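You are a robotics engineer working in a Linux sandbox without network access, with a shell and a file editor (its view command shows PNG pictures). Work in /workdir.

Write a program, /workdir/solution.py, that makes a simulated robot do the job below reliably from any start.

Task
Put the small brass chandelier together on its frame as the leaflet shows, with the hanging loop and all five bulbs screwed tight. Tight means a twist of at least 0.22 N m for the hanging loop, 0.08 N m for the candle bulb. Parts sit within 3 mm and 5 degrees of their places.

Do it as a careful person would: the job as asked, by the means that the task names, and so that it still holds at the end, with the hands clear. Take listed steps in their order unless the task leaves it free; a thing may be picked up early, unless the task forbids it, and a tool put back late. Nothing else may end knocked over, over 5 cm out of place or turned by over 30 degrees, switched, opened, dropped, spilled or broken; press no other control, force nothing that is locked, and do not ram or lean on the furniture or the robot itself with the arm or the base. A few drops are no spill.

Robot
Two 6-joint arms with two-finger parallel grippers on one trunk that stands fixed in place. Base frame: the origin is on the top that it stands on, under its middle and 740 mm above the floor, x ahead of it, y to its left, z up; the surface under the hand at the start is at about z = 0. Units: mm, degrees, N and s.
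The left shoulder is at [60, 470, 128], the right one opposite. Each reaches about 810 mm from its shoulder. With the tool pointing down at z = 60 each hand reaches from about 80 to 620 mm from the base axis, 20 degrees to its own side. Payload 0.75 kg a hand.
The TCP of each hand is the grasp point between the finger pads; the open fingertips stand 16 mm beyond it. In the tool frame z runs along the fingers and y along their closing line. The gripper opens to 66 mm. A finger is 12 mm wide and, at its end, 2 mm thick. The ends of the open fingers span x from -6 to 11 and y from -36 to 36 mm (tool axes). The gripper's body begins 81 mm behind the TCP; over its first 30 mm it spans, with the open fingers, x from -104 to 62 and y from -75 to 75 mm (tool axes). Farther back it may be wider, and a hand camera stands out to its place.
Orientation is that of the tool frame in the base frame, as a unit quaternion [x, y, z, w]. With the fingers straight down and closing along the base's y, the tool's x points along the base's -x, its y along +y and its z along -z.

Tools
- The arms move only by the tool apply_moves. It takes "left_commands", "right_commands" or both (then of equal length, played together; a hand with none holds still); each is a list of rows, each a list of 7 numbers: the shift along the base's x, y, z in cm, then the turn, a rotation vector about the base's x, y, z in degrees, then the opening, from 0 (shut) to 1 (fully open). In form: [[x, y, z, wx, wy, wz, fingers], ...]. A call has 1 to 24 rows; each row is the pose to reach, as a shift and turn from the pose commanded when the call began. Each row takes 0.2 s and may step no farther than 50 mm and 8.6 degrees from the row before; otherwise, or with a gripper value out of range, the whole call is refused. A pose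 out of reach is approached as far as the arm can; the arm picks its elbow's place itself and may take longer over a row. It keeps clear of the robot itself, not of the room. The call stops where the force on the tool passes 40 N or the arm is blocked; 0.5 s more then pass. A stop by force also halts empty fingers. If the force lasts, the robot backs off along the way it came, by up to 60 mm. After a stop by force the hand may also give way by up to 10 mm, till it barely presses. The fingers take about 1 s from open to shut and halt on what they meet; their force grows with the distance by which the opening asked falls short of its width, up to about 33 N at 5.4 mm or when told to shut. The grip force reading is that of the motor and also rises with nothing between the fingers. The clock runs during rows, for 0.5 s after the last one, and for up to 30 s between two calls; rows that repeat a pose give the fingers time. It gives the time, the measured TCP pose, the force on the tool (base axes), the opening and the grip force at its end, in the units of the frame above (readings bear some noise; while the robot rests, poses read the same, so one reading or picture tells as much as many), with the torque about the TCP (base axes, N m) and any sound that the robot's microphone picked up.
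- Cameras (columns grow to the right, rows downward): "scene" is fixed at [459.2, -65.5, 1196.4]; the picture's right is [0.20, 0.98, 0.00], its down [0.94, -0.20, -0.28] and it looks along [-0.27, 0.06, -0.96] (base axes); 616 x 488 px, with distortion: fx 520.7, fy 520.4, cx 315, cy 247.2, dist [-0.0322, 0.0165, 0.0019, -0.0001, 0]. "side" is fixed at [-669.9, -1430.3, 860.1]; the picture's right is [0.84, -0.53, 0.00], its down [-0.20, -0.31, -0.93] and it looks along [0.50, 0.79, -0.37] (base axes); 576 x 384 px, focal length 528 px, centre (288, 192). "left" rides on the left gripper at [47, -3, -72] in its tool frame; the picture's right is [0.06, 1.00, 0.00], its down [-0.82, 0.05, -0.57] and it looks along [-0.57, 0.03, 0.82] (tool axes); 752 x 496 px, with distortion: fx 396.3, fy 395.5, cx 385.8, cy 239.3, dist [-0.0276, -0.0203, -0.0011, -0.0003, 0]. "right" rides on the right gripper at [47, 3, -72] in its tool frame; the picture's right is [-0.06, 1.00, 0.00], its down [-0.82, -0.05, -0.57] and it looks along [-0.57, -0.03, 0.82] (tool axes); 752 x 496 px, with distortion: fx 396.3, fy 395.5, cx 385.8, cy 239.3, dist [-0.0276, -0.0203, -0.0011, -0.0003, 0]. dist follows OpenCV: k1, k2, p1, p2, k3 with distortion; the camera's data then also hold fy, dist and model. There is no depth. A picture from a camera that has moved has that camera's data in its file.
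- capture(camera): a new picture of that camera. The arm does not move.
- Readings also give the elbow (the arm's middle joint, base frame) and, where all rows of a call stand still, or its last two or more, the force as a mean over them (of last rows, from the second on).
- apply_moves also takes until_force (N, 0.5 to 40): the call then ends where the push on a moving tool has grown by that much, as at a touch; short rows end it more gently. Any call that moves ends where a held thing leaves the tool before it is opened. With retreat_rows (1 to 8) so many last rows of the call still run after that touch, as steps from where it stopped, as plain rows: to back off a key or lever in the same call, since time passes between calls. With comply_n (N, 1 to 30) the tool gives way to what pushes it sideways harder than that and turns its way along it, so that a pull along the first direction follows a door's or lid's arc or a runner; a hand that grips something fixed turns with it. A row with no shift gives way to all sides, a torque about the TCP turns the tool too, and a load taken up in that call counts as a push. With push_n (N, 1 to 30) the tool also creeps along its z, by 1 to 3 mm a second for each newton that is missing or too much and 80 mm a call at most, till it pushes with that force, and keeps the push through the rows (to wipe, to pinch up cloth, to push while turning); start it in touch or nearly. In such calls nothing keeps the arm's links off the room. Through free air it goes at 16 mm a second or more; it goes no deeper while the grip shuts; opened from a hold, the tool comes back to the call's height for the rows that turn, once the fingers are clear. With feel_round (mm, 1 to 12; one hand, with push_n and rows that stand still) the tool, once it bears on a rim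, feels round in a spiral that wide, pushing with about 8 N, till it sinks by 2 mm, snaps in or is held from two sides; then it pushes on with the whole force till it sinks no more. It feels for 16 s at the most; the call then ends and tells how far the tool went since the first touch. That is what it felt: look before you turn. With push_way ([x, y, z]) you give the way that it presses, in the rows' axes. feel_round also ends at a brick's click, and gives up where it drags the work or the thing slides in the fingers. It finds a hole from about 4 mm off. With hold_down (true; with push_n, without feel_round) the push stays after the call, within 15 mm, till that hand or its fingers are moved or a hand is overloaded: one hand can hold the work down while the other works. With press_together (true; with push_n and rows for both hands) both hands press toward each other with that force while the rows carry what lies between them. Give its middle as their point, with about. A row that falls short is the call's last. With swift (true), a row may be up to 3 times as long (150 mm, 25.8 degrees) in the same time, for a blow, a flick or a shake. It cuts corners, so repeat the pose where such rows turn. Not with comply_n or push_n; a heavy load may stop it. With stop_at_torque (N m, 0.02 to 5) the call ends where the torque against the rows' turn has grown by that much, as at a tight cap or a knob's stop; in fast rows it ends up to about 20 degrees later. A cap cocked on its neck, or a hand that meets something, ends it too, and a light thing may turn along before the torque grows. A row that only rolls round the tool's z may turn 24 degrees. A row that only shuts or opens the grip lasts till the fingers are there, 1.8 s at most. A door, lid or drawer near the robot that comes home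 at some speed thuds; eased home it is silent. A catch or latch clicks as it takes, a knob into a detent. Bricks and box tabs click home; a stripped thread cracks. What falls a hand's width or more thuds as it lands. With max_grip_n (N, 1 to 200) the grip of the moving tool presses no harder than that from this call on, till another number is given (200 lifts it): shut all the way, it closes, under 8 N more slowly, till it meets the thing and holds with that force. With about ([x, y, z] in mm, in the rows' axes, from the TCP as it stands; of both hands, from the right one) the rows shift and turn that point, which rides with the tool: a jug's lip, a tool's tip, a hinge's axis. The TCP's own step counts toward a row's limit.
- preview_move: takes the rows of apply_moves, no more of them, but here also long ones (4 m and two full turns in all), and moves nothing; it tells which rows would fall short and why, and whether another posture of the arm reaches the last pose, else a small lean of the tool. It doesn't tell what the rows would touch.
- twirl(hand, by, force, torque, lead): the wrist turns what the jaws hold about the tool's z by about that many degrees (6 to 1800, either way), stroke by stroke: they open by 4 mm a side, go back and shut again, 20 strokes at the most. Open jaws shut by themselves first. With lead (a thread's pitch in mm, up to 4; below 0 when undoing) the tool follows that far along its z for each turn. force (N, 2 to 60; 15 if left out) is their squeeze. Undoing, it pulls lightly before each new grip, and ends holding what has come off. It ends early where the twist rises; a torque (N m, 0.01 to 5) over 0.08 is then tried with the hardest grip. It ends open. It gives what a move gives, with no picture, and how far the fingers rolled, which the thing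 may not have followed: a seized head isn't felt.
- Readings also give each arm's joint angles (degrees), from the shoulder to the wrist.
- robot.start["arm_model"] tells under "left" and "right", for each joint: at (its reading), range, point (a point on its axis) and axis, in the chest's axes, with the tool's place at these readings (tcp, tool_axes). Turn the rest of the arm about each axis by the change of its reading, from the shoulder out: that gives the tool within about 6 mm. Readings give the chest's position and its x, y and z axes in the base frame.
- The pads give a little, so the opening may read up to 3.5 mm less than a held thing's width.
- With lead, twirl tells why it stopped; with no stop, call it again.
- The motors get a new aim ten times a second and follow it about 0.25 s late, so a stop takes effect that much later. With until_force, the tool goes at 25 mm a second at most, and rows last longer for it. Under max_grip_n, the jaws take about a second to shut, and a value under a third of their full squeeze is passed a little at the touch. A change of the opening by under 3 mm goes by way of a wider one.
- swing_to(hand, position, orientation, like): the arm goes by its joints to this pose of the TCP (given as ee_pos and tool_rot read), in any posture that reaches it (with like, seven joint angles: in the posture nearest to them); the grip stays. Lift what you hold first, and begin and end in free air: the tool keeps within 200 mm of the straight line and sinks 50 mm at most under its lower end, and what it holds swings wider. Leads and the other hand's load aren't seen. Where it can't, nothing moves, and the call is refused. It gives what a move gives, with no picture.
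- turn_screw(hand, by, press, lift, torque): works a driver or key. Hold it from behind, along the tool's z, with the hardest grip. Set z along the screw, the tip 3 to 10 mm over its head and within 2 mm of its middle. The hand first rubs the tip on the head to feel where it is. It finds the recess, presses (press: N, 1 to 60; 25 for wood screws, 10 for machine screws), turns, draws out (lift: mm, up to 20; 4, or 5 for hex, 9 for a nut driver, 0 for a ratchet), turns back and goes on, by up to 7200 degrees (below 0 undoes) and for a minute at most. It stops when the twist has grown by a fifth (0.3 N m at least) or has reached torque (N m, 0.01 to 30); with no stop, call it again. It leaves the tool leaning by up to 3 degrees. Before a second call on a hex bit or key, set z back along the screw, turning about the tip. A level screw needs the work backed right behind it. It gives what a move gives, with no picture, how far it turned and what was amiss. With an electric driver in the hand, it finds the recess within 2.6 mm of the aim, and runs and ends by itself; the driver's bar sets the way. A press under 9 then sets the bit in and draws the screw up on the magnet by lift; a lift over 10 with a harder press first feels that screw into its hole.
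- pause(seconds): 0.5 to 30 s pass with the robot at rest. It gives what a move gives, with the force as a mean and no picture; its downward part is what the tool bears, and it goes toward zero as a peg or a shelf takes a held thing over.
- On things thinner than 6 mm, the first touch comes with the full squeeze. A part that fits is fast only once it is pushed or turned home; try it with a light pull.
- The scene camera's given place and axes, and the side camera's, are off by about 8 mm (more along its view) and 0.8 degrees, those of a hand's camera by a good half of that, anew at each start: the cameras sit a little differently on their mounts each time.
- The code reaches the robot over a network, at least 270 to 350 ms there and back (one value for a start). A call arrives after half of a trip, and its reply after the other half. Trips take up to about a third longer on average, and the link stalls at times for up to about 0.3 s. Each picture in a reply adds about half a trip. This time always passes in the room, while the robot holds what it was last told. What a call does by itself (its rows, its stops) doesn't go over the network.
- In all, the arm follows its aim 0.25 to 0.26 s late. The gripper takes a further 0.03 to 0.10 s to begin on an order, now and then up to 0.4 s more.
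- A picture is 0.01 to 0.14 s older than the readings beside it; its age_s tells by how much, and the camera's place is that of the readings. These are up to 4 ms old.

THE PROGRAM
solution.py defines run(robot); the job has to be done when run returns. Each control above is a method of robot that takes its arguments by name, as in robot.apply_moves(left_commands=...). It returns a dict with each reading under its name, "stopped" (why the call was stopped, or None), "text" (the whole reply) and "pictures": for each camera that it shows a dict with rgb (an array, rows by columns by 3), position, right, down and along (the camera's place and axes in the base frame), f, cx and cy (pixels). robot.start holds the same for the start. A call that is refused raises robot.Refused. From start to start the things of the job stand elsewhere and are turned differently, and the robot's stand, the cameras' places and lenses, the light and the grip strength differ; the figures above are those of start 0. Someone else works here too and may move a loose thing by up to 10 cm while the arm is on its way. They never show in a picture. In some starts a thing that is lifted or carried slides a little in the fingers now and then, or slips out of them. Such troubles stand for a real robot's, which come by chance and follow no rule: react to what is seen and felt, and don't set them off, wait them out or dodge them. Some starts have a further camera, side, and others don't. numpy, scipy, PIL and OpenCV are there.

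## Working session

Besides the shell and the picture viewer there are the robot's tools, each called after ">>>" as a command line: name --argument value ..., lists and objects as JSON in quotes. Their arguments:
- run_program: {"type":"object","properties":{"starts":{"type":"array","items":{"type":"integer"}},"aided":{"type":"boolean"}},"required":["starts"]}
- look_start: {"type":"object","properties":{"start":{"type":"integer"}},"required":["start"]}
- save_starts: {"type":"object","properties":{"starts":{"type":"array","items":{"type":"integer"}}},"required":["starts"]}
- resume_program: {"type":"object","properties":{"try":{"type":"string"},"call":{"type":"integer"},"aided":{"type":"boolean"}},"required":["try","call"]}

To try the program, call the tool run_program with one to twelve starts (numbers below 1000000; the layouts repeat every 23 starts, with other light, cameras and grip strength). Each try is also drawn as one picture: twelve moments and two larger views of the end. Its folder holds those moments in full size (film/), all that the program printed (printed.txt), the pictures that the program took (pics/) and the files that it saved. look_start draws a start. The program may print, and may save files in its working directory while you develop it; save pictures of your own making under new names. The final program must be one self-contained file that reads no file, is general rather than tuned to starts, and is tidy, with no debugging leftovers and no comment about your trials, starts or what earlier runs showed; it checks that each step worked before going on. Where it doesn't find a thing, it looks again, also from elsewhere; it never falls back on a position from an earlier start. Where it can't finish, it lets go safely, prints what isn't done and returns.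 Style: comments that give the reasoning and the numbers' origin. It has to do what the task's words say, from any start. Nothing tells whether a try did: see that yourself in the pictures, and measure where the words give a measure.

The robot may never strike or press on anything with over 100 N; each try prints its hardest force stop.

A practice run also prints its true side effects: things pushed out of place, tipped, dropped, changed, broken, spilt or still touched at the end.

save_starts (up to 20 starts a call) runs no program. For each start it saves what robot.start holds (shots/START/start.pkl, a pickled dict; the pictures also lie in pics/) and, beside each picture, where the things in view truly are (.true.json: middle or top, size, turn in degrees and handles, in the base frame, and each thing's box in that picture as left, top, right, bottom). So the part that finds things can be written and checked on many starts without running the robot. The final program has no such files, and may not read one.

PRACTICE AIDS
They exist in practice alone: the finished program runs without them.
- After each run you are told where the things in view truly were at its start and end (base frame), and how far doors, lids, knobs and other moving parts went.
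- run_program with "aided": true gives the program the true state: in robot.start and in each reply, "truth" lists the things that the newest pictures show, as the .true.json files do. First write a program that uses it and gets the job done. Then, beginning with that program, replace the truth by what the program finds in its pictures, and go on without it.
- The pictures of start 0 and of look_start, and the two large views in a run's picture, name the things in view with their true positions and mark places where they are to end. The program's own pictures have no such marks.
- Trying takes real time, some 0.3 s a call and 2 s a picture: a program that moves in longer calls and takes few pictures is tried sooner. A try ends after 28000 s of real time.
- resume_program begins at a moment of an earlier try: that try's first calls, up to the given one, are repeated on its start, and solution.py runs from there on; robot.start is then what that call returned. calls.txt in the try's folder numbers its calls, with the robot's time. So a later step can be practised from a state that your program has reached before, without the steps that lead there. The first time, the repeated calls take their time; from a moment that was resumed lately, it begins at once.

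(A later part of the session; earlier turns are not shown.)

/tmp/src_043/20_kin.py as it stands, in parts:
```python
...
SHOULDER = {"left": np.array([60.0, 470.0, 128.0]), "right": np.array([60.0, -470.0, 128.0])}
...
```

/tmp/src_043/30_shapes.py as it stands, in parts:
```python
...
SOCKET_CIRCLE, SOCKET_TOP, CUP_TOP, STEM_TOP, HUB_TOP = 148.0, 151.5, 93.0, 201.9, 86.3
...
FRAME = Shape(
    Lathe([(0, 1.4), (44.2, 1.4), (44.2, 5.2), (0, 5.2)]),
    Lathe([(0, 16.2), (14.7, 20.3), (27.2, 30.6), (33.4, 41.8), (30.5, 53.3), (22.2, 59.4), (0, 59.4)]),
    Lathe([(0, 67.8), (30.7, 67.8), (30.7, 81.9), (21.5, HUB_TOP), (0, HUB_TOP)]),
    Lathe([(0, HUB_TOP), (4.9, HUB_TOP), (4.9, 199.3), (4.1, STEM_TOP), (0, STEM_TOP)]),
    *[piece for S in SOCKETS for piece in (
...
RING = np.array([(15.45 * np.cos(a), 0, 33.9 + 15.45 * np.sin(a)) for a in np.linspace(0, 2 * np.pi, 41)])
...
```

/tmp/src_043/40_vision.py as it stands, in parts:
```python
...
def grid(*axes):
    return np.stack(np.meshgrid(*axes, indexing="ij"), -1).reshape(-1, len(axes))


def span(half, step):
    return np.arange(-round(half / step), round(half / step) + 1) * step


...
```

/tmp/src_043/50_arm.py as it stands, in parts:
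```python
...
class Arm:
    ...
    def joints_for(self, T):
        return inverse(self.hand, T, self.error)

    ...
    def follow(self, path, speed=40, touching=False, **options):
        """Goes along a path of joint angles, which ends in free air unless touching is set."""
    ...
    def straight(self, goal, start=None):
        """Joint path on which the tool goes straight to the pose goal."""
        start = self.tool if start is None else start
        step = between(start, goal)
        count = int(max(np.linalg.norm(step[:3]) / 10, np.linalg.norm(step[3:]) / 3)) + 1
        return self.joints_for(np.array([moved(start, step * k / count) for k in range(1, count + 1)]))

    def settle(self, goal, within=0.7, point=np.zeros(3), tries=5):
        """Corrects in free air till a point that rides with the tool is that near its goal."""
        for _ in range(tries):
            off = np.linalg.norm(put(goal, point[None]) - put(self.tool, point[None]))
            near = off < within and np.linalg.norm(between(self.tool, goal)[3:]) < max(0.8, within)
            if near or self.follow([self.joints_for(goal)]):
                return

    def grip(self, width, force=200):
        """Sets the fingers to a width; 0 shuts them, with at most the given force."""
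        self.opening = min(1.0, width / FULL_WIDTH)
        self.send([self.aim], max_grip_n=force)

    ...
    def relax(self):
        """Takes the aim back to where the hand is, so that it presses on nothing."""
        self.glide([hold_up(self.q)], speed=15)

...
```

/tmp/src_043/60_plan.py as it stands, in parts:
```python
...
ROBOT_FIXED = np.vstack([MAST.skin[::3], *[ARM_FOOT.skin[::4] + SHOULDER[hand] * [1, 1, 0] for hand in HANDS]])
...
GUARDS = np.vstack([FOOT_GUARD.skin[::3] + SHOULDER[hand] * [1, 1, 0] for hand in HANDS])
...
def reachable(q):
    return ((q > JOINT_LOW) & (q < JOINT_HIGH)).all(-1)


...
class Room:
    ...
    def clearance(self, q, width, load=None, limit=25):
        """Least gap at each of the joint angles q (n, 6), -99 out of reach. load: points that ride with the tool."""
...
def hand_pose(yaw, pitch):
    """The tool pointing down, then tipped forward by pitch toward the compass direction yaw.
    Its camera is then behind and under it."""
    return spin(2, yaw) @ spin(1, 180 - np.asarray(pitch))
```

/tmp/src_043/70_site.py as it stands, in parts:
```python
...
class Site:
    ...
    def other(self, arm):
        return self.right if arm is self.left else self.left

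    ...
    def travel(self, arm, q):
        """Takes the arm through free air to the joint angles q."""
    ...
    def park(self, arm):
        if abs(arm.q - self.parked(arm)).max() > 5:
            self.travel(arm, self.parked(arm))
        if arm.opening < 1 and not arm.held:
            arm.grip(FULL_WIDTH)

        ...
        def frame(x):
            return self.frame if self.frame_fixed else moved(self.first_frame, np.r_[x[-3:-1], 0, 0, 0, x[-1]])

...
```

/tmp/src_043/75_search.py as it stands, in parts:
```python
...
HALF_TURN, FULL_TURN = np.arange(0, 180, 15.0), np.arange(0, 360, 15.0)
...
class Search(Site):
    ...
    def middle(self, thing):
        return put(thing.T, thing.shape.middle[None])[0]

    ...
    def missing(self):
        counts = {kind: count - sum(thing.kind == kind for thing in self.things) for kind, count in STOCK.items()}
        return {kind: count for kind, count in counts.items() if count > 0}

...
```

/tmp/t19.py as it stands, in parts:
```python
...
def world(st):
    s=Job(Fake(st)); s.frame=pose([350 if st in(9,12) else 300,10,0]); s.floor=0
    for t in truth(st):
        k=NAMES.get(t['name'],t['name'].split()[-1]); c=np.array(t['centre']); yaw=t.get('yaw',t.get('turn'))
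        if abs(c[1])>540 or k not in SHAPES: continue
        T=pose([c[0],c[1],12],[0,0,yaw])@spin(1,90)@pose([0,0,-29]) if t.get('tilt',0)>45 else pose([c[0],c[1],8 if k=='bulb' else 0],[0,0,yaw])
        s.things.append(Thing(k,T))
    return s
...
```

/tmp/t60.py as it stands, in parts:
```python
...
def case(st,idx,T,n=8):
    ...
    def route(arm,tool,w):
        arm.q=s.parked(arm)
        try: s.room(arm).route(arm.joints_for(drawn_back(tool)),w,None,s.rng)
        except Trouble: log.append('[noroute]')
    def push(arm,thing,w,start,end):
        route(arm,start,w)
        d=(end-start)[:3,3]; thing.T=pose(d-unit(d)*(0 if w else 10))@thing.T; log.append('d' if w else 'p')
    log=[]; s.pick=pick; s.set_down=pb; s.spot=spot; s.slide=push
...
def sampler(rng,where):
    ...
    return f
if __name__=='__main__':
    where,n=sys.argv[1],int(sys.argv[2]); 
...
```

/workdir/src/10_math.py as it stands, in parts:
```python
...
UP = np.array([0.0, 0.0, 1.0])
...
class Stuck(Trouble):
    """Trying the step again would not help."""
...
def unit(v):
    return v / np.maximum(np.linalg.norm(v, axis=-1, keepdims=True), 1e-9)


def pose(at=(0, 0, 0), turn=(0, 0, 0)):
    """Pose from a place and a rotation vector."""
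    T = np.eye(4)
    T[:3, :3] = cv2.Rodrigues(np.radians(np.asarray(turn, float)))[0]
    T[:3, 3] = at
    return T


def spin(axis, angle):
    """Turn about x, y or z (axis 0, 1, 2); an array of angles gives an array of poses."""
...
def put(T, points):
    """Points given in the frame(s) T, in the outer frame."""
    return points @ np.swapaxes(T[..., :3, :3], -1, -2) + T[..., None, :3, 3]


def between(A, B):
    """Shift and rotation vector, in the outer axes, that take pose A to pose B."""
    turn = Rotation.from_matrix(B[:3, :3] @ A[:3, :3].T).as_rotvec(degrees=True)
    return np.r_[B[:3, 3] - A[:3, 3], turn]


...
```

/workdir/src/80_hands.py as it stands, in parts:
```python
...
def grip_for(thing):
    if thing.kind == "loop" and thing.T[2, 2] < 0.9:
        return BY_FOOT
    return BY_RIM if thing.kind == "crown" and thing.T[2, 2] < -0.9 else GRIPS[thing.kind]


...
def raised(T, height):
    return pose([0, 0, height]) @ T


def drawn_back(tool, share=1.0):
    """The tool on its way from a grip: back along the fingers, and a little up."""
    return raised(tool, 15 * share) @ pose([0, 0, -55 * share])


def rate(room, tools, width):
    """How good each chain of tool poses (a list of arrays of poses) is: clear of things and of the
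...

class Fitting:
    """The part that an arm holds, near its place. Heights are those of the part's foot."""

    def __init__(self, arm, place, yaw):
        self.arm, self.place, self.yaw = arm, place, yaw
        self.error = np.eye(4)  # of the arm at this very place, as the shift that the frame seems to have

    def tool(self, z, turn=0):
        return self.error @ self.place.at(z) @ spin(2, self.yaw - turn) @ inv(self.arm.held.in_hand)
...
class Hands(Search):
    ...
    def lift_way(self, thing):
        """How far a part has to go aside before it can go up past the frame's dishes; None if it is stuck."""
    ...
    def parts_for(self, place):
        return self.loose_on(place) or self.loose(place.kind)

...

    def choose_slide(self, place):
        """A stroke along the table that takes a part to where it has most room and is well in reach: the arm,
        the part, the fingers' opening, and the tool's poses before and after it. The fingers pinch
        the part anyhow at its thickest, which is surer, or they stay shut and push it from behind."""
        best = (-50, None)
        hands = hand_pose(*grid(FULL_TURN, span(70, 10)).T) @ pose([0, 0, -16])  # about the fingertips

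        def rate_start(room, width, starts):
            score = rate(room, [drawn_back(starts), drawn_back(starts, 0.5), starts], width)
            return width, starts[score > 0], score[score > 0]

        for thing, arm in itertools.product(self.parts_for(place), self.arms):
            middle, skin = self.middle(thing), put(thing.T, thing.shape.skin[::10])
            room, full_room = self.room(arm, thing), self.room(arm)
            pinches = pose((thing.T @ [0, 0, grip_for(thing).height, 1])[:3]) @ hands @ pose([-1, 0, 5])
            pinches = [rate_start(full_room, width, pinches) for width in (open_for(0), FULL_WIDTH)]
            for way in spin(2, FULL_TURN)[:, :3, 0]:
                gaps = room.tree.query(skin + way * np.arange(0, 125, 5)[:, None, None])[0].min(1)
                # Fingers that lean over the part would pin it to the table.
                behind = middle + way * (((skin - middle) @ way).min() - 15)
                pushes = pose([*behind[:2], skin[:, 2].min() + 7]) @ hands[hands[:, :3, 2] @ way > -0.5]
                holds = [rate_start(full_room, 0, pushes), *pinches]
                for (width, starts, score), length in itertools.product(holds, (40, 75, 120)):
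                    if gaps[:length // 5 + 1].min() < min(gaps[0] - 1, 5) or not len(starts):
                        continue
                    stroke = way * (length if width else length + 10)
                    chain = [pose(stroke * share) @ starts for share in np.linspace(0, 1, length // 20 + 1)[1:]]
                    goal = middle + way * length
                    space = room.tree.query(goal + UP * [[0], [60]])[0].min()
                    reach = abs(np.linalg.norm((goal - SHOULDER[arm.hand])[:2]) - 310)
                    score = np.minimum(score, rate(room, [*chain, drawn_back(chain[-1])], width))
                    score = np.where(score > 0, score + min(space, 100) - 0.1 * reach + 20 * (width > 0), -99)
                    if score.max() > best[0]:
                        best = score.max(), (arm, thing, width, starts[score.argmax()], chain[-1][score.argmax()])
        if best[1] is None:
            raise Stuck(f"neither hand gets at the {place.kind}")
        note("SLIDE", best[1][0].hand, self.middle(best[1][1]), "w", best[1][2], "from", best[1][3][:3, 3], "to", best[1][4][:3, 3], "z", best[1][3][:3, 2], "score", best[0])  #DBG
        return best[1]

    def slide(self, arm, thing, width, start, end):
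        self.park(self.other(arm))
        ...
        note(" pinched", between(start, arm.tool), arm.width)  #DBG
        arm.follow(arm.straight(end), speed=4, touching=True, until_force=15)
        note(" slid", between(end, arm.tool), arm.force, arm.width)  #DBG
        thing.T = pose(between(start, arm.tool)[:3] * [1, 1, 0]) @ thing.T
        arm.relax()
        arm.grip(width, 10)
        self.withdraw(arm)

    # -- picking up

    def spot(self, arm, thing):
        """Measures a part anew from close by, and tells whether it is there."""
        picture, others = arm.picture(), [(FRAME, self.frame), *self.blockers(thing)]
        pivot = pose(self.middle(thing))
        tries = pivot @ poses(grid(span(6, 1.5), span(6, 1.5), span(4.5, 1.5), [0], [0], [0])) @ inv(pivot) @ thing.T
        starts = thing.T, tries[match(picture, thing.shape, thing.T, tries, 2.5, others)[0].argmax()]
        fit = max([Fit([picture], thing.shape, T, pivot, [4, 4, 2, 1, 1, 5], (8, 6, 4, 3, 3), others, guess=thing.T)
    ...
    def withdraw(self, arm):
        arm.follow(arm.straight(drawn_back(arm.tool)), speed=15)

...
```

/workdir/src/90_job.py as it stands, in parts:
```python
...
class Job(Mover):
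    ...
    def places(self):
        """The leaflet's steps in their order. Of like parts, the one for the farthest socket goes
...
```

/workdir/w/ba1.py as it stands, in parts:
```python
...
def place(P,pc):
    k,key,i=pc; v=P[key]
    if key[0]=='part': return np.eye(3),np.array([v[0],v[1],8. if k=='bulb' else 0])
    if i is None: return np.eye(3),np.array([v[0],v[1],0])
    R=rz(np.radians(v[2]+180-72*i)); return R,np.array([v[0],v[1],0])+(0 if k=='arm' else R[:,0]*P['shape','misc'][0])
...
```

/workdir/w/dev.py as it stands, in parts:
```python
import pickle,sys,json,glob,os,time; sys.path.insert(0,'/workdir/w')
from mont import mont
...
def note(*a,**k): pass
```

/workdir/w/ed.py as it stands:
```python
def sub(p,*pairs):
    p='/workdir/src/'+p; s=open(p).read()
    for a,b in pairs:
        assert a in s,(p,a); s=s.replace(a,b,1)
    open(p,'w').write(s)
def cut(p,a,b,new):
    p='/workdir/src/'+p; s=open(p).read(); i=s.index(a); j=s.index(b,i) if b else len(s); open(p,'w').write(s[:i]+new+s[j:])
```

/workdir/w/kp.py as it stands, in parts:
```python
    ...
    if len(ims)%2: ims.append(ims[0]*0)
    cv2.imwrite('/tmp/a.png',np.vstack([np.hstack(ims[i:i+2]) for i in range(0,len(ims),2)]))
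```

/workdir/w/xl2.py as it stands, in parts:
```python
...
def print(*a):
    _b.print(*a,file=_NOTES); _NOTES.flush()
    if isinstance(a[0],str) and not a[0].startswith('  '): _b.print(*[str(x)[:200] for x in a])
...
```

```bash
cd /workdir; cat > /tmp/t61.py <<'E'
import sys; sys.path.insert(0,'/tmp')
from t60 import *
import matplotlib
E
python3 -c "import matplotlib" ; cat > /tmp/t61.py <<'E'
import sys; sys.path.insert(0,'/tmp')
from t60 import *
def setup(where,idx,i):
    rng=np.random.default_rng([int(os.environ.get('SEED',1)),idx,i])
    while 1:
        st=rng.integers(23)
        if not world(st).missing(): break
    s=world(st); s.steps=PL=s.places(); pl=PL[idx]
    for p in PL[:idx]:
        t=next(t for t in s.things if t.kind==p.kind and not t.place); t.place=p; p.thing=t; p.done=True; t.T=p.seat
    mine=[t for t in s.things if t.kind==pl.kind and not t.place]; th=mine[0]
    for t in mine[1:]: s.things.remove(t)
    th.T=sampler(rng,where)(s,th); return s,pl,th
def top(s,th,R=130):
    c=s.middle(th); im=np.full((4*R,4*R,3),255,np.uint8)
    P=np.vstack([put(t.T,t.shape.skin) for t in s.things if t is not th]+[put(s.frame,FRAME.skin),ROBOT_FIXED,GUARDS])
    f=lambda p:(int(2*R-2*(p[1]-c[1])),int(2*R-2*(p[0]-c[0])))
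    for p in P[np.argsort(-P[:,2])]: cv2.circle(im,f(p),2,(0,0,0) if p[2]<35 else (255,120,0) if p[2]<70 else (200,200,200),-1)
    for p in put(th.T,th.shape.skin): cv2.circle(im,f(p),1,(0,0,255),-1)
    return im
if __name__=='__main__':
  ims=[]
  for a in sys.argv[2:]:
    idx,i=map(int,a.split(',')); s,pl,th=setup(sys.argv[1],idx,i); ims.append(top(s,th))
    hands = hand_pose(*grid(FULL_TURN, span(80, 10)).T) @ pose([0, 0, -16]); G=grid(FULL_TURN, span(80, 10))
    skin=put(th.T,th.shape.skin[::10]); print(a,th.kind,s.middle(th),'lift',s.lift_way(th))
    room=s.room(s.left,th); L=[]
    for way in spin(2, FULL_TURN)[:, :3, 0]:
        gaps = room.tree.query(skin + way * np.arange(0, 125, 5)[:, None, None])[0].min(1); L.append(5*np.argmin(np.r_[gaps>=min(gaps[0]-1,5),False]))
    print('  gap0',gaps[0].round(1),'free len',np.array(L))
    for arm in s.arms:
        pin = pose((th.T @ [0, 0, grip_for(th).height, 1])[:3]) @ hands @ pose([-1, 0, 5]); q=arm.joints_for(pin)
        for w in (46,66):
            c=s.room(arm).clearance(q,w); c2=s.room(arm,th).clearance(q,w); sc=rate(s.room(arm),[drawn_back(pin),drawn_back(pin,.5),pin],w)
            print('  ',arm.hand,w,'reach',reachable(q).sum(),'clear',(c>2).sum(),c.max().round(1),G[c.argmax()],'w/o part',(c2>2).sum(),c2.max().round(1),G[c2.argmax()],'rated',(sc>0).sum())
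  while len(ims)%4: ims.append(0*ims[0])
  cv2.imwrite('/tmp/a.png',cv2.resize(np.vstack([np.hstack(ims[k:k+4]) for k in range(0,len(ims),4)]),None,fx=.7,fy=.7,interpolation=cv2.INTER_AREA))
E
export OMP_NUM_THREADS=1; V=0 python3 /tmp/t61.py frame 1,3 1,9 1,10 1,11 1,14 2,0 2,3 2,4 2,5 2,6 2,9 2,10
```

```text
1,3 crown [225.1  -12.27  11.81] lift [ 7 -7  0]
  gap0 10.4 free len [ 10  10  10  10  10  20 125 125  30  30  20  30 125 125 125 125 125 125 125  90  80  20  15  10]
   left 46 reach 281 clear 0 -6.6 [210.   0.] w/o part 0 -6.6 [210.   0.] rated 0
   left 66 reach 281 clear 0 -6.6 [210.   0.] w/o part 0 -6.6 [210.   0.] rated 0
   right 46 reach 306 clear 0 -6.3 [45. 60.] w/o part 0 -6.3 [45. 60.] rated 0
   right 66 reach 306 clear 0 -6.3 [45. 60.] w/o part 0 -6.3 [45. 60.] rated 0
1,9 crown [199.65  40.19  18.92] lift [0 7 0]
  gap0 7.8 free len [ 60  75  70  70  85 125 125 125 125 125 125 125 125  15  10  10   5   5   5   5   5   5  10  10]
   left 46 reach 328 clear 0 0.4 [270.  30.] w/o part 1 2.8 [270.  30.] rated 0
   left 66 reach 328 clear 1 2.8 [270.  30.] w/o part 1 2.8 [270.  30.] rated 0
   right 46 reach 268 clear 0 -4.4 [285.  20.] w/o part 0 -4.4 [285.  20.] rated 0
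   right 66 reach 268 clear 0 -3.9 [180.  20.] w/o part 0 -3.9 [180.  20.] rated 0
1,10 crown [275.79  26.71  11.81] lift [ 7 28  0]
  gap0 12.5 free len [ 20  20  25 125  75  80 125 125 125 125 125  20  20  15  15  30  25  25 125 105  30  20  20  20]
   left 46 reach 297 clear 0 -2.4 [30. 10.] w/o part 0 -2.4 [30. 10.] rated 0
   left 66 reach 297 clear 0 -2.4 [30. 10.] w/o part 0 -2.4 [30. 10.] rated 0
   right 46 reach 251 clear 0 -2.4 [30. 10.] w/o part 0 -2.4 [30. 10.] rated 0
   right 66 reach 251 clear 0 -2.4 [30. 10.] w/o part 0 -2.4 [30. 10.] rated 0
1,11 crown [407.47  58.8   18.92] lift None
  gap0 6.2 free len [  5   5   5   5   5   5   5   5  10  10  70 125  35  25  20  20  20  25  45  90 125 100  85 100]
   left 46 reach 255 clear 0 -5.7 [75. 10.] w/o part 0 -5.7 [75. 10.] rated 0
   left 66 reach 255 clear 0 -5.1 [180.   0.] w/o part 0 -5.1 [180.   0.] rated 0
   right 46 reach 106 clear 0 -13.6 [120.  40.] w/o part 0 -13.6 [120.  40.] rated 0
   right 66 reach 106 clear 0 -13.6 [120.  40.] w/o part 0 -13.6 [120.  40.] rated 0
1,14 crown [226.97   1.11  11.81] lift [ 14 -35   0]
  gap0 9.4 free len [ 15  15  15  20  30 100 125 125  25  25  30  10  10  20 125 125 125 125 125  80  90  30  20  15]
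   left 46 reach 295 clear 0 -5.5 [210.   0.] w/o part 0 -5.5 [210.   0.] rated 0
   left 66 reach 295 clear 0 -5.7 [210.  10.] w/o part 0 -5.7 [210.  10.] rated 0
   right 46 reach 294 clear 0 -5.5 [210.   0.] w/o part 0 -5.5 [210.   0.] rated 0
   right 66 reach 294 clear 0 -5.7 [210.  10.] w/o part 0 -5.7 [210.  10.] rated 0
2,0 loop [284.93 123.6    7.65] lift None
  gap0 5.6 free len [125 125 125 125 125 125  65  10   5   5   5   5   5   5   5   5 125  55  45  45  45  65 125 115]
   left 46 reach 333 clear 0 -3.3 [225.  60.] w/o part 0 -3.3 [225.  60.] rated 0
   left 66 reach 333 clear 0 -2.9 [ 0. 60.] w/o part 0 -2.9 [ 0. 60.] rated 0
   right 46 reach 143 clear 0 -4.1 [15. 50.] w/o part 0 -4.1 [15. 50.] rated 0
   right 66 reach 143 clear 0 -2.9 [ 0. 60.] w/o part 0 -2.9 [ 0. 60.] rated 0
2,3 loop [396.93  91.28   7.65] lift None
  gap0 9.1 free len [125 125 125 125 125 125 125 125 125  10  10  10  10  15  10  15  65  95 125  75  55  50  55 125]
   left 46 reach 274 clear 0 -0.8 [255.  60.] w/o part 0 -0.8 [300.  60.] rated 0
   left 66 reach 274 clear 0 -0.8 [300.  60.] w/o part 0 -0.8 [300.  60.] rated 0
   right 46 reach 90 clear 0 -9.6 [90. 40.] w/o part 0 -9.6 [90. 40.] rated 0
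   right 66 reach 90 clear 0 -11.0 [90. 40.] w/o part 0 -11.0 [90. 40.] rated 0
2,4 loop [215.49   7.05   7.65] lift [21  0  0]
  gap0 14.8 free len [ 20  20  20  25 100 125 125 125 125 125 125 125 125  25  25  20  20 125 125 125 125  55  30  25]
   left 46 reach 314 clear 0 -2.4 [315.  60.] w/o part 0 -2.4 [315.  60.] rated 0
   left 66 reach 314 clear 0 -4.6 [30.  0.] w/o part 0 -4.6 [30.  0.] rated 0
   right 46 reach 279 clear 0 -4.6 [30.  0.] w/o part 0 -4.6 [30.  0.] rated 0
   right 66 reach 279 clear 0 -4.6 [30.  0.] w/o part 0 -4.6 [30.  0.] rated 0
2,5 loop [217.5   70.32   7.65] lift [0 0 0]
  gap0 37.1 free len [ 45 125 125  80  85 125  60  60  75 125 125 125 125 125 125  45  40  40 125  65  50  45  40  40]
   left 46 reach 331 clear 0 -1.2 [135. -40.] w/o part 0 -0.5 [135. -40.] rated 0
   left 66 reach 331 clear 0 -1.9 [330.  60.] w/o part 0 -1.9 [330.  60.] rated 0
   right 46 reach 249 clear 0 -3.4 [105. -10.] w/o part 0 -3.4 [105. -10.] rated 0
   right 66 reach 249 clear 0 -6.6 [ 90. -10.] w/o part 0 -6.6 [ 90. -10.] rated 0
2,6 loop [230.79 105.61   7.65] lift [0 0 0]
  gap0 19.4 free len [125 125  25  25  25  35  35  30  30  40 125 125 125 125 125 110  90 125  65  50  45  45  50 125]
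   left 46 reach 333 clear 0 -2.6 [15. 30.] w/o part 0 -2.6 [15. 30.] rated 0
   left 66 reach 333 clear 0 -4.8 [15. 30.] w/o part 0 -4.8 [15. 30.] rated 0
   right 46 reach 188 clear 0 -2.6 [15. 30.] w/o part 0 -2.6 [15. 30.] rated 0
   right 66 reach 188 clear 0 -4.8 [15. 30.] w/o part 0 -4.8 [15. 30.] rated 0
2,9 loop [219.23 108.44   7.65] lift [0 0 0]
  gap0 22.3 free len [125  30  25  30  35 100 100 125 125 125 125 100 105 125 125 125  95 125 125  65  55  55  65 125]
   left 46 reach 336 clear 0 -0.3 [330.  50.] w/o part 0 -0.3 [330.  50.] rated 0
   left 66 reach 336 clear 0 -0.8 [345.  60.] w/o part 0 -0.8 [345.  60.] rated 0
   right 46 reach 166 clear 0 -2.5 [195. -20.] w/o part 0 -2.5 [195. -20.] rated 0
   right 66 reach 166 clear 0 -2.8 [195. -20.] w/o part 0 -2.8 [195. -20.] rated 0
2,10 loop [420.6   83.71   7.65] lift [ 14 -21   0]
  gap0 19.1 free len [125 125 125 125 125 125 125 125 125 125  35  35  35  90  80  80 100 125 125 100 110 125 125 125]
   left 46 reach 246 clear 0 -0.8 [240.  60.] w/o part 0 -0.8 [240.  60.] rated 0
   left 66 reach 246 clear 0 0.0 [225.  50.] w/o part 0 0.0 [225.  50.] rated 0
   right 46 reach 90 clear 0 -2.4 [105.  50.] w/o part 0 -2.4 [105.  50.] rated 0
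   right 66 reach 90 clear 0 -2.4 [105.  50.] w/o part 0 -2.4 [105.  50.] rated 0Traceback (most recent call last):
  File "<string>", line 1, in <module>
    import matplotlib
ModuleNotFoundError: No module named 'matplotlib'
```

View /tmp/a.png

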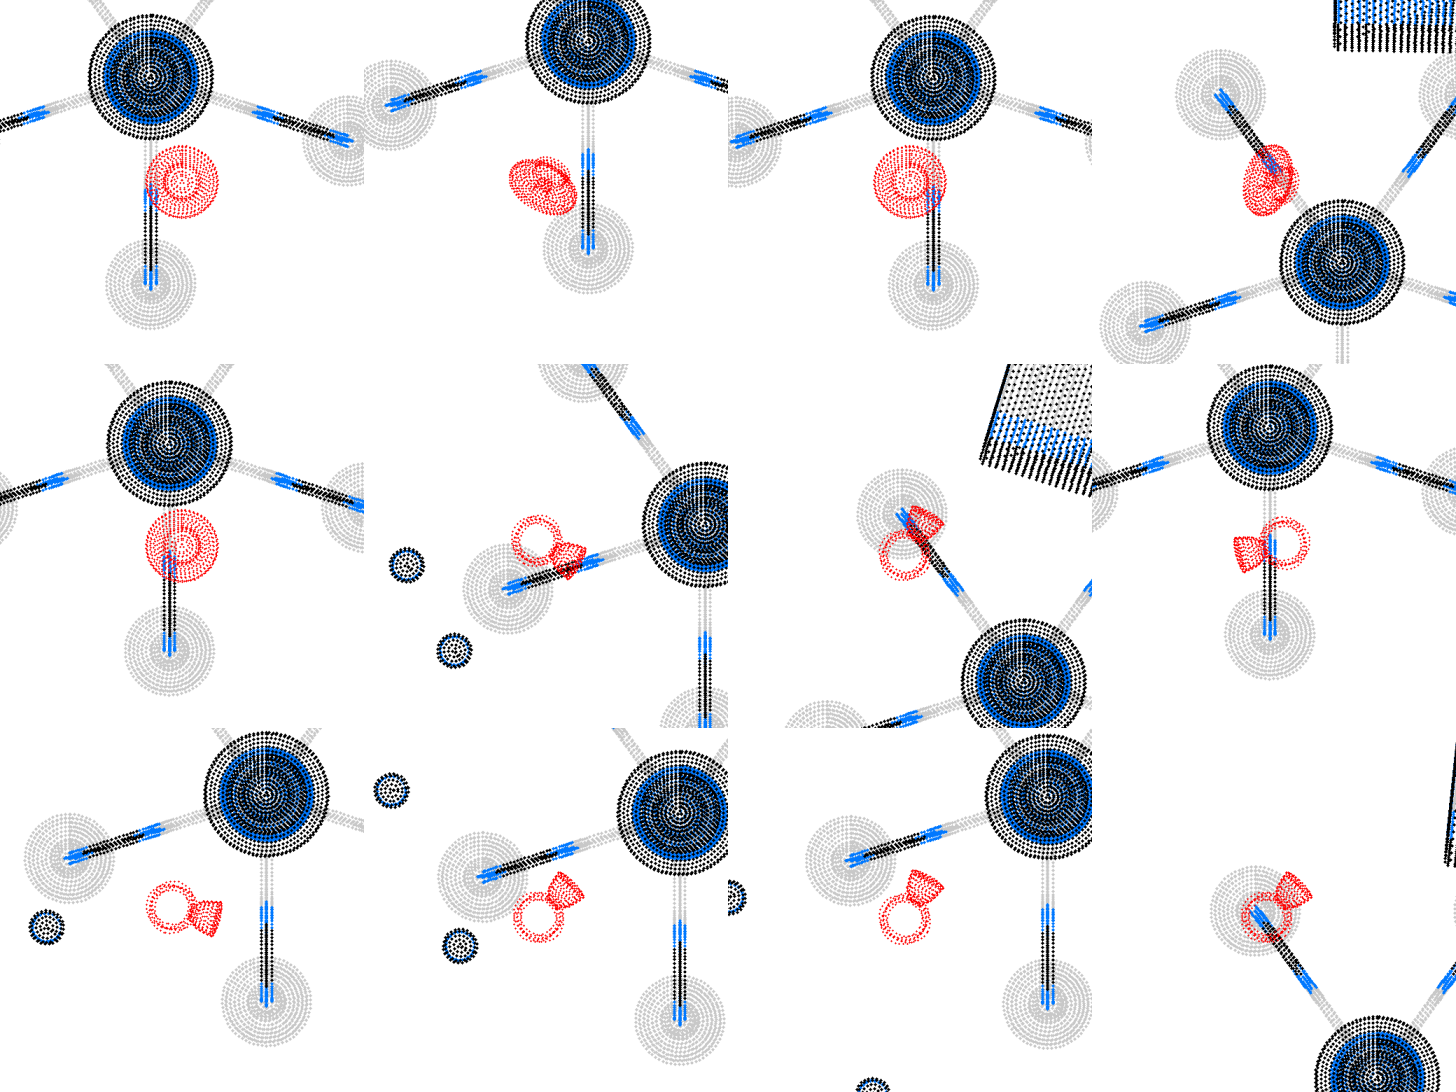

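```bash
cd /workdir; cat > /tmp/t62.py <<'E'
import sys; sys.path.insert(0,'/tmp')
from t61 import *
G=grid(FULL_TURN, np.arange(0,81,10.), FULL_TURN); hands = hand_pose(G[:,0],G[:,1]) @ spin(2,G[:,2]) @ pose([0, 0, -16])
for a in sys.argv[2:]:
    idx,i=map(int,a.split(',')); s,pl,th=setup(sys.argv[1],idx,i); print(a,th.kind,s.middle(th))
    for arm in s.arms:
        c=(th.T @ [0, 0, grip_for(th).height, 1])[:3]
        opts=[('pinch',w,pose(c) @ hands @ pose([-1, 0, 5])) for w in ((46,66) if th.kind!='crown' else (66,))]
        if th.kind=='loop': opts.append(('hook',0,pose([*(th.T@[0,0,34,1])[:2],4])@hands@pose([-2.5,0,0])))
        if th.kind=='crown': opts.append(('top',0,pose([*s.middle(th)[:2],put(th.T,th.shape.skin)[:,2].max()])@hands@pose([-2.5,0,0])))
        for nm,w,pin in opts:
            r=s.room(arm,th if not w else None); q=arm.joints_for(pin); c=r.clearance(q,w,limit=8); k=c>2; sc=rate(r,[drawn_back(pin[k]),drawn_back(pin[k],.5),pin[k]],w)
            sc2=rate(r,[pin[k]@pose([0,0,-55]),pin[k]@pose([0,0,-27]),pin[k]],w)
            print('  ',arm.hand,nm,w,'reach',reachable(q).sum(),'clear',(c>2).sum(),c.max().round(1),G[c.argmax()],'rated',(sc>0).sum(),(sc2>0).sum())
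E
export OMP_NUM_THREADS=1; (V=0 python3 /tmp/t62.py frame 1,3 1,9 1,10 1,11 1,14 > /tmp/o1.txt & V=0 python3 /tmp/t62.py frame 2,0 2,3 2,4 2,5 2,6 2,9 2,10 > /tmp/o2.txt; wait); cat /tmp/o1.txt /tmp/o2.txt
```

```text
1,3 crown [225.1  -12.27  11.81]
   left pinch 66 reach 3571 clear 0 -3.4 [120.  10. 285.] rated 0 0
   left top 0 reach 3588 clear 27 8.0 [45. 20. 60.] rated 13 13
   right pinch 66 reach 3904 clear 0 -3.4 [120.  10. 285.] rated 0 0
   right top 0 reach 3876 clear 47 8.0 [45. 20. 60.] rated 37 36
1,9 crown [199.65  40.19  18.92]
   left pinch 66 reach 4133 clear 9 7.1 [315.  60.  15.] rated 4 4
   left top 0 reach 4026 clear 338 8.0 [180.  10. 330.] rated 300 290
   right pinch 66 reach 3379 clear 0 1.0 [330.  40. 210.] rated 0 0
   right top 0 reach 3368 clear 143 8.0 [180.  10. 330.] rated 86 103
1,10 crown [275.79  26.71  11.81]
   left pinch 66 reach 3780 clear 0 1.4 [ 75.  20. 105.] rated 0 0
   left top 0 reach 3739 clear 26 7.6 [315.  50. 225.] rated 18 17
   right pinch 66 reach 3214 clear 0 1.4 [ 75.  20. 105.] rated 0 0
   right top 0 reach 3210 clear 4 6.7 [300.  20. 285.] rated 0 0
1,11 crown [407.47  58.8   18.92]
   left pinch 66 reach 3247 clear 1 2.2 [300.  20. 255.] rated 1 0
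   left top 0 reach 3247 clear 29 4.6 [285.  70. 300.] rated 13 11
   right pinch 66 reach 1239 clear 0 -5.4 [105.  30.  75.] rated 0 0
   right top 0 reach 1291 clear 0 -2.9 [120.  40.   0.] rated 0 0
1,14 crown [226.97   1.11  11.81]
   left pinch 66 reach 3735 clear 0 0.5 [285.  20. 255.] rated 0 0
   left top 0 reach 3724 clear 4 3.5 [ 60.  40. 345.] rated 0 0
   right pinch 66 reach 3724 clear 0 0.5 [285.  20. 255.] rated 0 0
   right top 0 reach 3697 clear 13 7.4 [ 60.  60. 315.] rated 4 2
2,0 loop [284.93 123.6    7.65]
   left pinch 46 reach 4198 clear 0 -0.9 [225.  40. 195.] rated 0 0
   left pinch 66 reach 4198 clear 0 -0.1 [225.  40. 195.] rated 0 0
   left hook 0 reach 4278 clear 16 2.6 [210.  40.  90.] rated 14 13
   right pinch 46 reach 1666 clear 0 -2.0 [  0.  60. 345.] rated 0 0
   right pinch 66 reach 1666 clear 0 -2.9 [ 0. 60.  0.] rated 0 0
   right hook 0 reach 1206 clear 0 -5.1 [15. 60.  0.] rated 0 0
2,3 loop [396.93  91.28   7.65]
   left pinch 46 reach 3463 clear 0 -0.8 [255.  60.   0.] rated 0 0
   left pinch 66 reach 3463 clear 0 -0.8 [300.  60.   0.] rated 0 0
   left hook 0 reach 3680 clear 8 2.1 [255.  50. 270.] rated 7 6
   right pinch 46 reach 1061 clear 0 -6.7 [90. 30. 45.] rated 0 0
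   right pinch 66 reach 1061 clear 0 -6.1 [ 90.  30. 330.] rated 0 0
   right hook 0 reach 1102 clear 0 -6.6 [105.  40. 345.] rated 0 0
2,4 loop [215.49   7.05   7.65]
   left pinch 46 reach 3980 clear 0 -2.4 [315.  60.   0.] rated 0 0
   left pinch 66 reach 3980 clear 0 -2.6 [255.  10. 240.] rated 0 0
   left hook 0 reach 3734 clear 1 3.0 [ 75.  30. 270.] rated 0 0
   right pinch 46 reach 3533 clear 0 -2.9 [300.  30. 210.] rated 0 0
   right pinch 66 reach 3533 clear 0 -2.6 [255.  10. 240.] rated 0 0
   right hook 0 reach 3740 clear 3 3.0 [ 75.  30. 270.] rated 2 2
2,5 loop [217.5   70.32   7.65]
   left pinch 46 reach 4213 clear 0 1.6 [300.  20. 210.] rated 0 0
   left pinch 66 reach 4213 clear 0 -0.1 [300.  20. 210.] rated 0 0
   left hook 0 reach 4263 clear 41 3.7 [  0.  10. 270.] rated 33 34
   right pinch 46 reach 3165 clear 0 0.7 [300.  10. 210.] rated 0 0
   right pinch 66 reach 3165 clear 0 -0.5 [300.  10. 210.] rated 0 0
   right hook 0 reach 2783 clear 26 3.7 [  0.  10. 270.] rated 12 14
2,6 loop [230.79 105.61   7.65]
   left pinch 46 reach 4262 clear 0 -0.4 [345.  20. 135.] rated 0 0
   left pinch 66 reach 4262 clear 0 -1.6 [  0.  30. 165.] rated 0 0
   left hook 0 reach 4382 clear 21 3.0 [  0.  30. 270.] rated 18 18
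   right pinch 46 reach 2459 clear 0 -0.4 [345.  20. 135.] rated 0 0
   right pinch 66 reach 2459 clear 0 -1.6 [  0.  30. 165.] rated 0 0
   right hook 0 reach 1752 clear 17 3.0 [ 15.  30. 270.] rated 15 16
2,9 loop [219.23 108.44   7.65]
   left pinch 46 reach 4338 clear 0 -0.3 [330.  50.   0.] rated 0 0
   left pinch 66 reach 4338 clear 0 0.1 [  0.  20. 165.] rated 0 0
   left hook 0 reach 4381 clear 62 3.4 [ 75.  10. 240.] rated 58 56
   right pinch 46 reach 2014 clear 0 -1.0 [  0.  30. 165.] rated 0 0
   right pinch 66 reach 2014 clear 0 0.1 [  0.  20. 165.] rated 0 0
   right hook 0 reach 1797 clear 32 3.4 [ 75.  10. 240.] rated 26 27
2,10 loop [420.6   83.71   7.65]
   left pinch 46 reach 3137 clear 0 -0.8 [240.  60.   0.] rated 0 0
   left pinch 66 reach 3137 clear 0 0.0 [225.  50.   0.] rated 0 0
   left hook 0 reach 3457 clear 12 2.1 [225.  50. 270.] rated 10 10
   right pinch 46 reach 1056 clear 0 -2.3 [105.  50.  15.] rated 0 0
   right pinch 66 reach 1056 clear 0 -2.4 [105.  50.   0.] rated 0 0
   right hook 0 reach 994 clear 0 -1.0 [75. 40. 75.] rated 0 0
```

```bash
cd /workdir; python3 - <<'E'
import sys; sys.path.insert(0,'/workdir/w')
from ed import *
cut('80_hands.py','    def choose_slide(self','    # -- picking up','''    def choose_slide(self, place):
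        """The arm, the part, and the tool's poses before and after a stroke of the shut fingers along
        the table, which takes the part to where it has most room and is well in reach."""
        best = (-50, None)
        for thing, arm in itertools.product(self.parts_for(place), self.arms):
            middle, skin = self.middle(thing), put(thing.T, thing.shape.skin[::10])
            room, full_room = self.room(arm, thing), self.room(arm)
            hooks = [(30, *tips_at(room, hole, TIPS[TIPS[:, 2, 2] < -0.6])) for hole in holes_of(thing)]
            for way in spin(2, FULL_TURN)[:, :3, 0]:
                gaps = room.tree.query(skin + way * np.arange(0, 125, 5)[:, None, None])[0].min(1)
                lengths = [length for length in (30, 50, 75, 120) if gaps[:length // 5 + 1].min() > min(gaps[0] - 1, 3)]
                if not lengths:
                    continue
                # Fingers that lean over the part from behind would pin it to the table. Hooking it is surer.
                behind = middle + way * (((skin - middle) @ way).min() - 12)
                behind[2] = skin[:, 2].min() + (6 if thing.kind == "loop" else 15)
                holds = [(0, *tips_at(full_room, behind, TIPS[TIPS[:, :3, 2] @ way > -0.5])), *hooks]
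                for (merit, starts, score), length in itertools.product(holds, lengths):
                    if not len(starts):
                        continue
                    chain = [pose(way * gone) @ starts for gone in np.linspace(0, length + 8, length // 20 + 2)[1:]]
                    goal = middle + way * length
                    space = room.tree.query(goal + UP * [[0], [60]])[0].min()
                    outward = min(np.linalg.norm(goal - self.frame[:3, 3]), SOCKET_CIRCLE + 60)
                    reach = abs(np.linalg.norm((goal - SHOULDER[arm.hand])[:2]) - 310)
                    score = np.minimum(score, rate(room, [*chain, drawn_back(chain[-1])], 0))
                    score = np.where(score > 0, score + merit + min(space, 100) + 0.5 * outward - 0.1 * reach, -99)
                    if score.max() > best[0]:
                        best = score.max(), (arm, thing, starts[score.argmax()], chain[-1][score.argmax()])
                        self.kind_ = "h" if merit else "p"  #DBG
        if best[1] is None:
            raise Stuck(f"neither hand gets at the {place.kind}")
        note("SLIDE", self.kind_, best[1][0].hand, self.middle(best[1][1]), "from", (best[1][2] @ [2.5, 0, 16, 1])[:3], "to", (best[1][3] @ [2.5, 0, 16, 1])[:3], "z", best[1][2][:3, 2], "score", best[0])  #DBG
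        return best[1]

    def slide(self, arm, thing, start, end):
        """The fingers aim a little lower than planned, so that they don't ride over the part."""
        self.park(self.other(arm))
        arm.grip(0, 10)
        self.travel(arm, arm.joints_for(drawn_back(start)))
        arm.follow(arm.straight(drawn_back(start, 0.25)), speed=8)
        arm.settle(drawn_back(start, 0.25), 1.2)
        start, end = raised(start, -4), raised(end, -4)
        arm.follow(arm.straight(start), speed=4, touching=True)
        note(" down", between(start, arm.tool), arm.force)  #DBG
        arm.follow(arm.straight(end, start), speed=4, touching=True, until_force=15)
        note(" slid", between(end, arm.tool), arm.force)  #DBG
        thing.T = pose(between(start, arm.tool)[:3] * [1, 1, 0]) @ thing.T
        arm.relax()
        self.withdraw(arm)

''')
sub('80_hands.py',('''class Fitting:''','''# All ways to hold the hand, about the ends of the shut fingers.
TIPS = np.concatenate([hand_pose(np.arange(0, 360, min(360, 600 / max(pitch, 1)))[:, None], pitch) @ spin(2, FULL_TURN[::2])
                       for pitch in range(0, 71, 10)]).reshape(-1, 4, 4) @ pose([-2.5, 0, -16])


def tips_at(room, point, hands):
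    """The tool's poses with which the ends of the shut fingers get to a point, and their scores."""
    tools = pose(point) @ hands
    tools = tools[rate(room, [tools], 0) > 0]
    score = rate(room, [drawn_back(tools), drawn_back(tools, 0.5), tools], 0)
    order = np.argsort(-score)[:min(150, (score > 0).sum())]
    return tools[order], score[order]


def holes_of(thing):
    """Where the fingers' ends can hook a part from above: in the loop's ring, or on the crown's bore."""
    if thing.kind == "loop" and abs(thing.T[2, 1]) > 0.9:
        yield put(thing.T, RING).mean(0) - 2 * UP
    if thing.kind == "crown" and abs(thing.T[2, 2]) > 0.9:
        yield put(thing.T, thing.shape.middle[None])[0] + thing.shape.middle[2] * UP


class Fitting:'''))
s=open('/tmp/t60.py').read()
s=s.replace("""    def push(arm,thing,w,start,end):
        route(arm,start,w)
        d=(end-start)[:3,3]; thing.T=pose(d-unit(d)*(0 if w else 10))@thing.T; log.append('d' if w else 'p')""","""    def push(arm,thing,start,end):
        route(arm,start,0)
        d=(end-start)[:3,3]; thing.T=pose(d-unit(d)*8)@thing.T; log.append(s.kind_)""")
open('/tmp/t60.py','w').write(s)
E
export OMP_NUM_THREADS=1; (V=0 timeout 560 python3 /tmp/t60.py frame 20 1 0 > /tmp/o1.txt 2>&1 & V=0 timeout 560 python3 /tmp/t60.py frame 20 2 > /tmp/o2.txt 2>&1; wait); cat /tmp/o1.txt /tmp/o2.txt
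```

```text
0 ok    L11 crown up 1.00 at [219. 106.] r 126 a 130  end [219. 106.] 2s
1 ok    L8 crown up 1.00 at [226. 125.] r 137 a 123  end [226. 125.] 2s
2 ok    L22 crown up -1.00 at [352. 120.] r 121 a 65 ss end [396. 340.] 5s
3 Traceback (most recent call last):
  File "/tmp/t60.py", line 63, in <module>
    print(i,end=' '); R.append(case(st,idx,sampler(rng,where)))
                               ~~~~^^^^^^^^^^^^^^^^^^^^^^^^^^^
  File "/tmp/t60.py", line 31, in case
    try: s.shift_part(pl)
         ~~~~~~~~~~~~^^^^
  File "/workdir/src/90_job.py", line 74, in shift_part
    arm, thing, *stroke = self.choose_slide(place)
                          ~~~~~~~~~~~~~~~~~^^^^^^^
  File "/workdir/src/80_hands.py", line 330, in choose_slide
    hooks = [(30, *tips_at(room, hole, TIPS[TIPS[:, 2, 2] < -0.6])) for hole in holes_of(thing)]
                   ~~~~~~~^^^^^^^^^^^^^^^^^^^^^^^^^^^^^^^^^^^^^^^^
  File "/workdir/src/80_hands.py", line 107, in tips_at
    tools = tools[rate(room, [tools], 0) > 0]
                  ~~~~^^^^^^^^^^^^^^^^^^
  File "/workdir/src/80_hands.py", line 82, in rate
    ok = (slack > 1) & (abs(np.diff(q, axis=-2)).max((-1, -2)) < 70)
                        ~~~~~~~~~~~~~~~~~~~~~~~~~~~~^^^^^^^^^^
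    return umr_maximum(a, axis, None, out, keepdims, initial, where)
ValueError: zero-size array to reduction operation maximum which has no identity
0 Traceback (most recent call last):
  File "/tmp/t60.py", line 63, in <module>
    print(i,end=' '); R.append(case(st,idx,sampler(rng,where)))
                               ~~~~^^^^^^^^^^^^^^^^^^^^^^^^^^^
  File "/tmp/t60.py", line 31, in case
    try: s.shift_part(pl)
         ~~~~~~~~~~~~^^^^
  File "/workdir/src/90_job.py", line 74, in shift_part
    arm, thing, *stroke = self.choose_slide(place)
                          ~~~~~~~~~~~~~~~~~^^^^^^^
  File "/workdir/src/80_hands.py", line 330, in choose_slide
    hooks = [(30, *tips_at(room, hole, TIPS[TIPS[:, 2, 2] < -0.6])) for hole in holes_of(thing)]
                   ~~~~~~~^^^^^^^^^^^^^^^^^^^^^^^^^^^^^^^^^^^^^^^^
  File "/workdir/src/80_hands.py", line 107, in tips_at
    tools = tools[rate(room, [tools], 0) > 0]
                  ~~~~^^^^^^^^^^^^^^^^^^
  File "/workdir/src/80_hands.py", line 82, in rate
    ok = (slack > 1) & (abs(np.diff(q, axis=-2)).max((-1, -2)) < 70)
                        ~~~~~~~~~~~~~~~~~~~~~~~~~~~~^^^^^^^^^^
    return umr_maximum(a, axis, None, out, keepdims, initial, where)
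ValueError: zero-size array to reduction operation maximum which has no identity
```

```bash
cd /workdir; python3 - <<'E'
import sys; sys.path.insert(0,'/workdir/w')
from ed import *
sub('80_hands.py',("    tools = tools[rate(room, [tools], 0) > 0]\n","    tools = tools[room.clearance(room.arm.joints_for(tools), 0, limit=3) > 2]\n"))
E
export OMP_NUM_THREADS=1; (V=0 timeout 560 python3 /tmp/t60.py frame 20 1 0 > /tmp/o1.txt 2>&1 & V=0 timeout 560 python3 /tmp/t60.py frame 20 2 > /tmp/o2.txt 2>&1; wait); cat /tmp/o1.txt /tmp/o2.txt
```

```text
0 ok    L11 crown up 1.00 at [219. 106.] r 126 a 130  end [219. 106.] 2s
1 ok    L8 crown up 1.00 at [226. 125.] r 137 a 123  end [226. 125.] 2s
2 ok    L22 crown up -1.00 at [352. 120.] r 121 a 65 ss end [396. 340.] 5s
3 ok    L21 crown up -1.00 at [225. -12.] r 78 a -163 hs end [ 330. -432.] 9s
4 ok    L21 crown up 0.57 at [214. 162.] r 175 a 120  end [214. 162.] 1s
5 ok    L2 crown up 1.00 at [385. 157.] r 170 a 60  end [385. 157.] 1s
6 ok    L17 crown up -1.00 at [240. 186.] r 186 a 109 s end [417. 379.] 3s
7 ok    L11 crown up 1.00 at [161.  94.] r 163 a 149  end [161.  94.] 2s
8 ok    L5 crown up 0.57 at [340. 114.] r 112 a 69  end [340. 114.] 2s
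9 STUCK L22 crown up 0.57 at [200.  40.] r 105 a 163 pppp end [262.  60.] 34s
10 ok    L9 crown up 1.00 at [276.  27.] r 76 a 167 h end [211.  64.] 9s
11 STUCK L12 crown up 0.57 at [407.  59.] r 75 a 40 p end [407.  29.] 7s
12 ok    L10 crown up -1.00 at [189.  75.] r 129 a 150 ss end [336. 310.] 6s
13 ok    L8 crown up 0.57 at [370. 166.] r 171 a 66  end [370. 166.] 2s
14 STUCK L8 crown up 1.00 at [227.   1.] r 74 a -173  end [227.   1.] 7s
15 ok    L5 crown up 0.57 at [238.  96.] r 106 a 126  end [238.  96.] 2s
16 ok    L13 crown up -1.00 at [197.  66.] r 117 a 152 ss end [366. 280.] 6s
17 ok    L7 crown up -1.00 at [332. 173.] r 166 a 79 s end [ 48. 150.] 3s
18 STUCK L21 crown up 0.57 at [256.  76.] r 79 a 124 p end [256.  46.] 11s
19 ok    L18 crown up 1.00 at [401. 137.] r 162 a 52  end [401. 137.] 1s
== frame 1 16 of 20
0 STUCK L10 column up 0.09 at [205.  41.] r 99 a 162 p end [234.  49.] 7s
1 ok    L22 column up -0.19 at [382. 153.] r 165 a 60 p end [357. 197.] 7s
2 STUCK L12 column up 0.09 at [254.  37.] r 99 a 164 p end [283.  44.] 4s
3 ok    L22 column up 0.09 at [202. 135.] r 159 a 128 ps end [120. 120.] 11s
4 STUCK L4 column up 0.09 at [313. 104.] r 95 a 82 p end [328.  78.] 9s
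5 ok    L2 column up 0.09 at [414. 138.] r 172 a 48 p end [499. 223.] 4s
6 ok    L19 column up -0.19 at [182. 116.] r 158 a 138 s end [ 60. 150.] 4s
7 STUCK L1 column up -0.19 at [237.  87.] r 99 a 129 pp end [293.  72.] 7s
8 ok    L2 column up 0.09 at [209. 129.] r 150 a 127 s end [ 330. -240.] 3s
9 STUCK L16 column up 0.09 at [307.  77.] r 67 a 84 pp end [257.  48.] 12s
10 ok    L13 column up 0.09 at [337.  95.] r 93 a 66 p end [352. 121.] 3s
11 ok    L18 column up -0.19 at [156.  73.] r 157 a 156 s end [ 60. 150.] 3s
12 ok    L0 column up -0.19 at [189. 144.] r 174 a 130 s end [ 180. -210.] 3s
13 ok    L17 column up -0.19 at [157.  63.] r 153 a 160 p end [172.  89.] 7s
14 ok    L14 column up 0.09 at [206.  50.] r 102 a 157 s end [120. 210.] 4s
15 STUCK L0 column up -0.19 at [324.  67.] r 62 a 68  end [324.  67.] 4s
16 STUCK L8 column up -0.19 at [323.  92.] r 85 a 75 ppp end [252.  51.] 12s
17 ok    L1 column up 0.09 at [229. 175.] r 179 a 113 p end [229. 250.] 7s
18 ok    L17 column up -0.19 at [115.  28.] r 186 a 174 ps end [240. 270.] 10s
19 ok    L7 column up -0.19 at [365. 123.] r 131 a 60 s end [ 60. 150.] 3s
== frame 0 13 of 20
0 ok    L14 loop up -0.19 at [285. 124.] r 115 a 98 cch end [254. 240.] 9s
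1 ok    L14 loop up -0.19 at [432.  92.] r 155 a 32 hs end [360. 330.] 7s
2 ok    L17 loop up -0.19 at [275. 188.] r 180 a 98 s end [300. 360.] 1s
3 ok    L22 loop up -0.19 at [397.  91.] r 126 a 40 h end [397. 211.] 5s
4 ok    L11 loop up -0.19 at [215.   7.] r 85 a -178 hs end [ 60. 180.] 5s
5 ok    L4 loop up -0.19 at [218.  70.] r 102 a 144 ch end [114. 130.] 8s
6 ok    L4 loop up -0.19 at [231. 106.] r 118 a 126 ch end [127. 166.] 8s
7 ok    L22 loop up -0.19 at [287. 176.] r 166 a 95 s end [210. 240.] 1s
8 ok    L10 loop up -0.19 at [376. 101.] r 119 a 50 hs end [ 60. 150.] 7s
9 ok    L3 loop up -0.19 at [219. 108.] r 127 a 129 h end [134. 193.] 6s
10 ok    L2 loop up -0.19 at [421.  84.] r 141 a 31 h end [390. 200.] 6s
11 ok    L15 loop up -0.19 at [354. 152.] r 152 a 69 s end [150. 120.] 1s
12 ok    L22 loop up -0.19 at [373.  97.] r 114 a 50 hss end [210. 240.] 8s
13 ok    L16 loop up -0.19 at [207. 120.] r 144 a 130 ch end [ 91. 151.] 11s
14 ok    L4 loop up -0.19 at [373. 172.] r 177 a 66 s end [ 60. 150.] 1s
15 ok    L10 loop up -0.19 at [187.  77.] r 132 a 149 ch end [102. 162.] 11s
16 STUCK L12 loop up -0.19 at [423.  55.] r 86 a 31  end [423.  55.] 3s
17 ok    L0 loop up -0.19 at [132.   7.] r 168 a -179 h end [ 101. -109.] 6s
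18 ok    L17 loop up -0.19 at [229. 170.] r 175 a 114 chs end [150. 120.] 12s
19 STUCK L4 loop up -0.19 at [389.  70.] r 107 a 34  end [389.  70.] 3s
== frame 2 18 of 20
```

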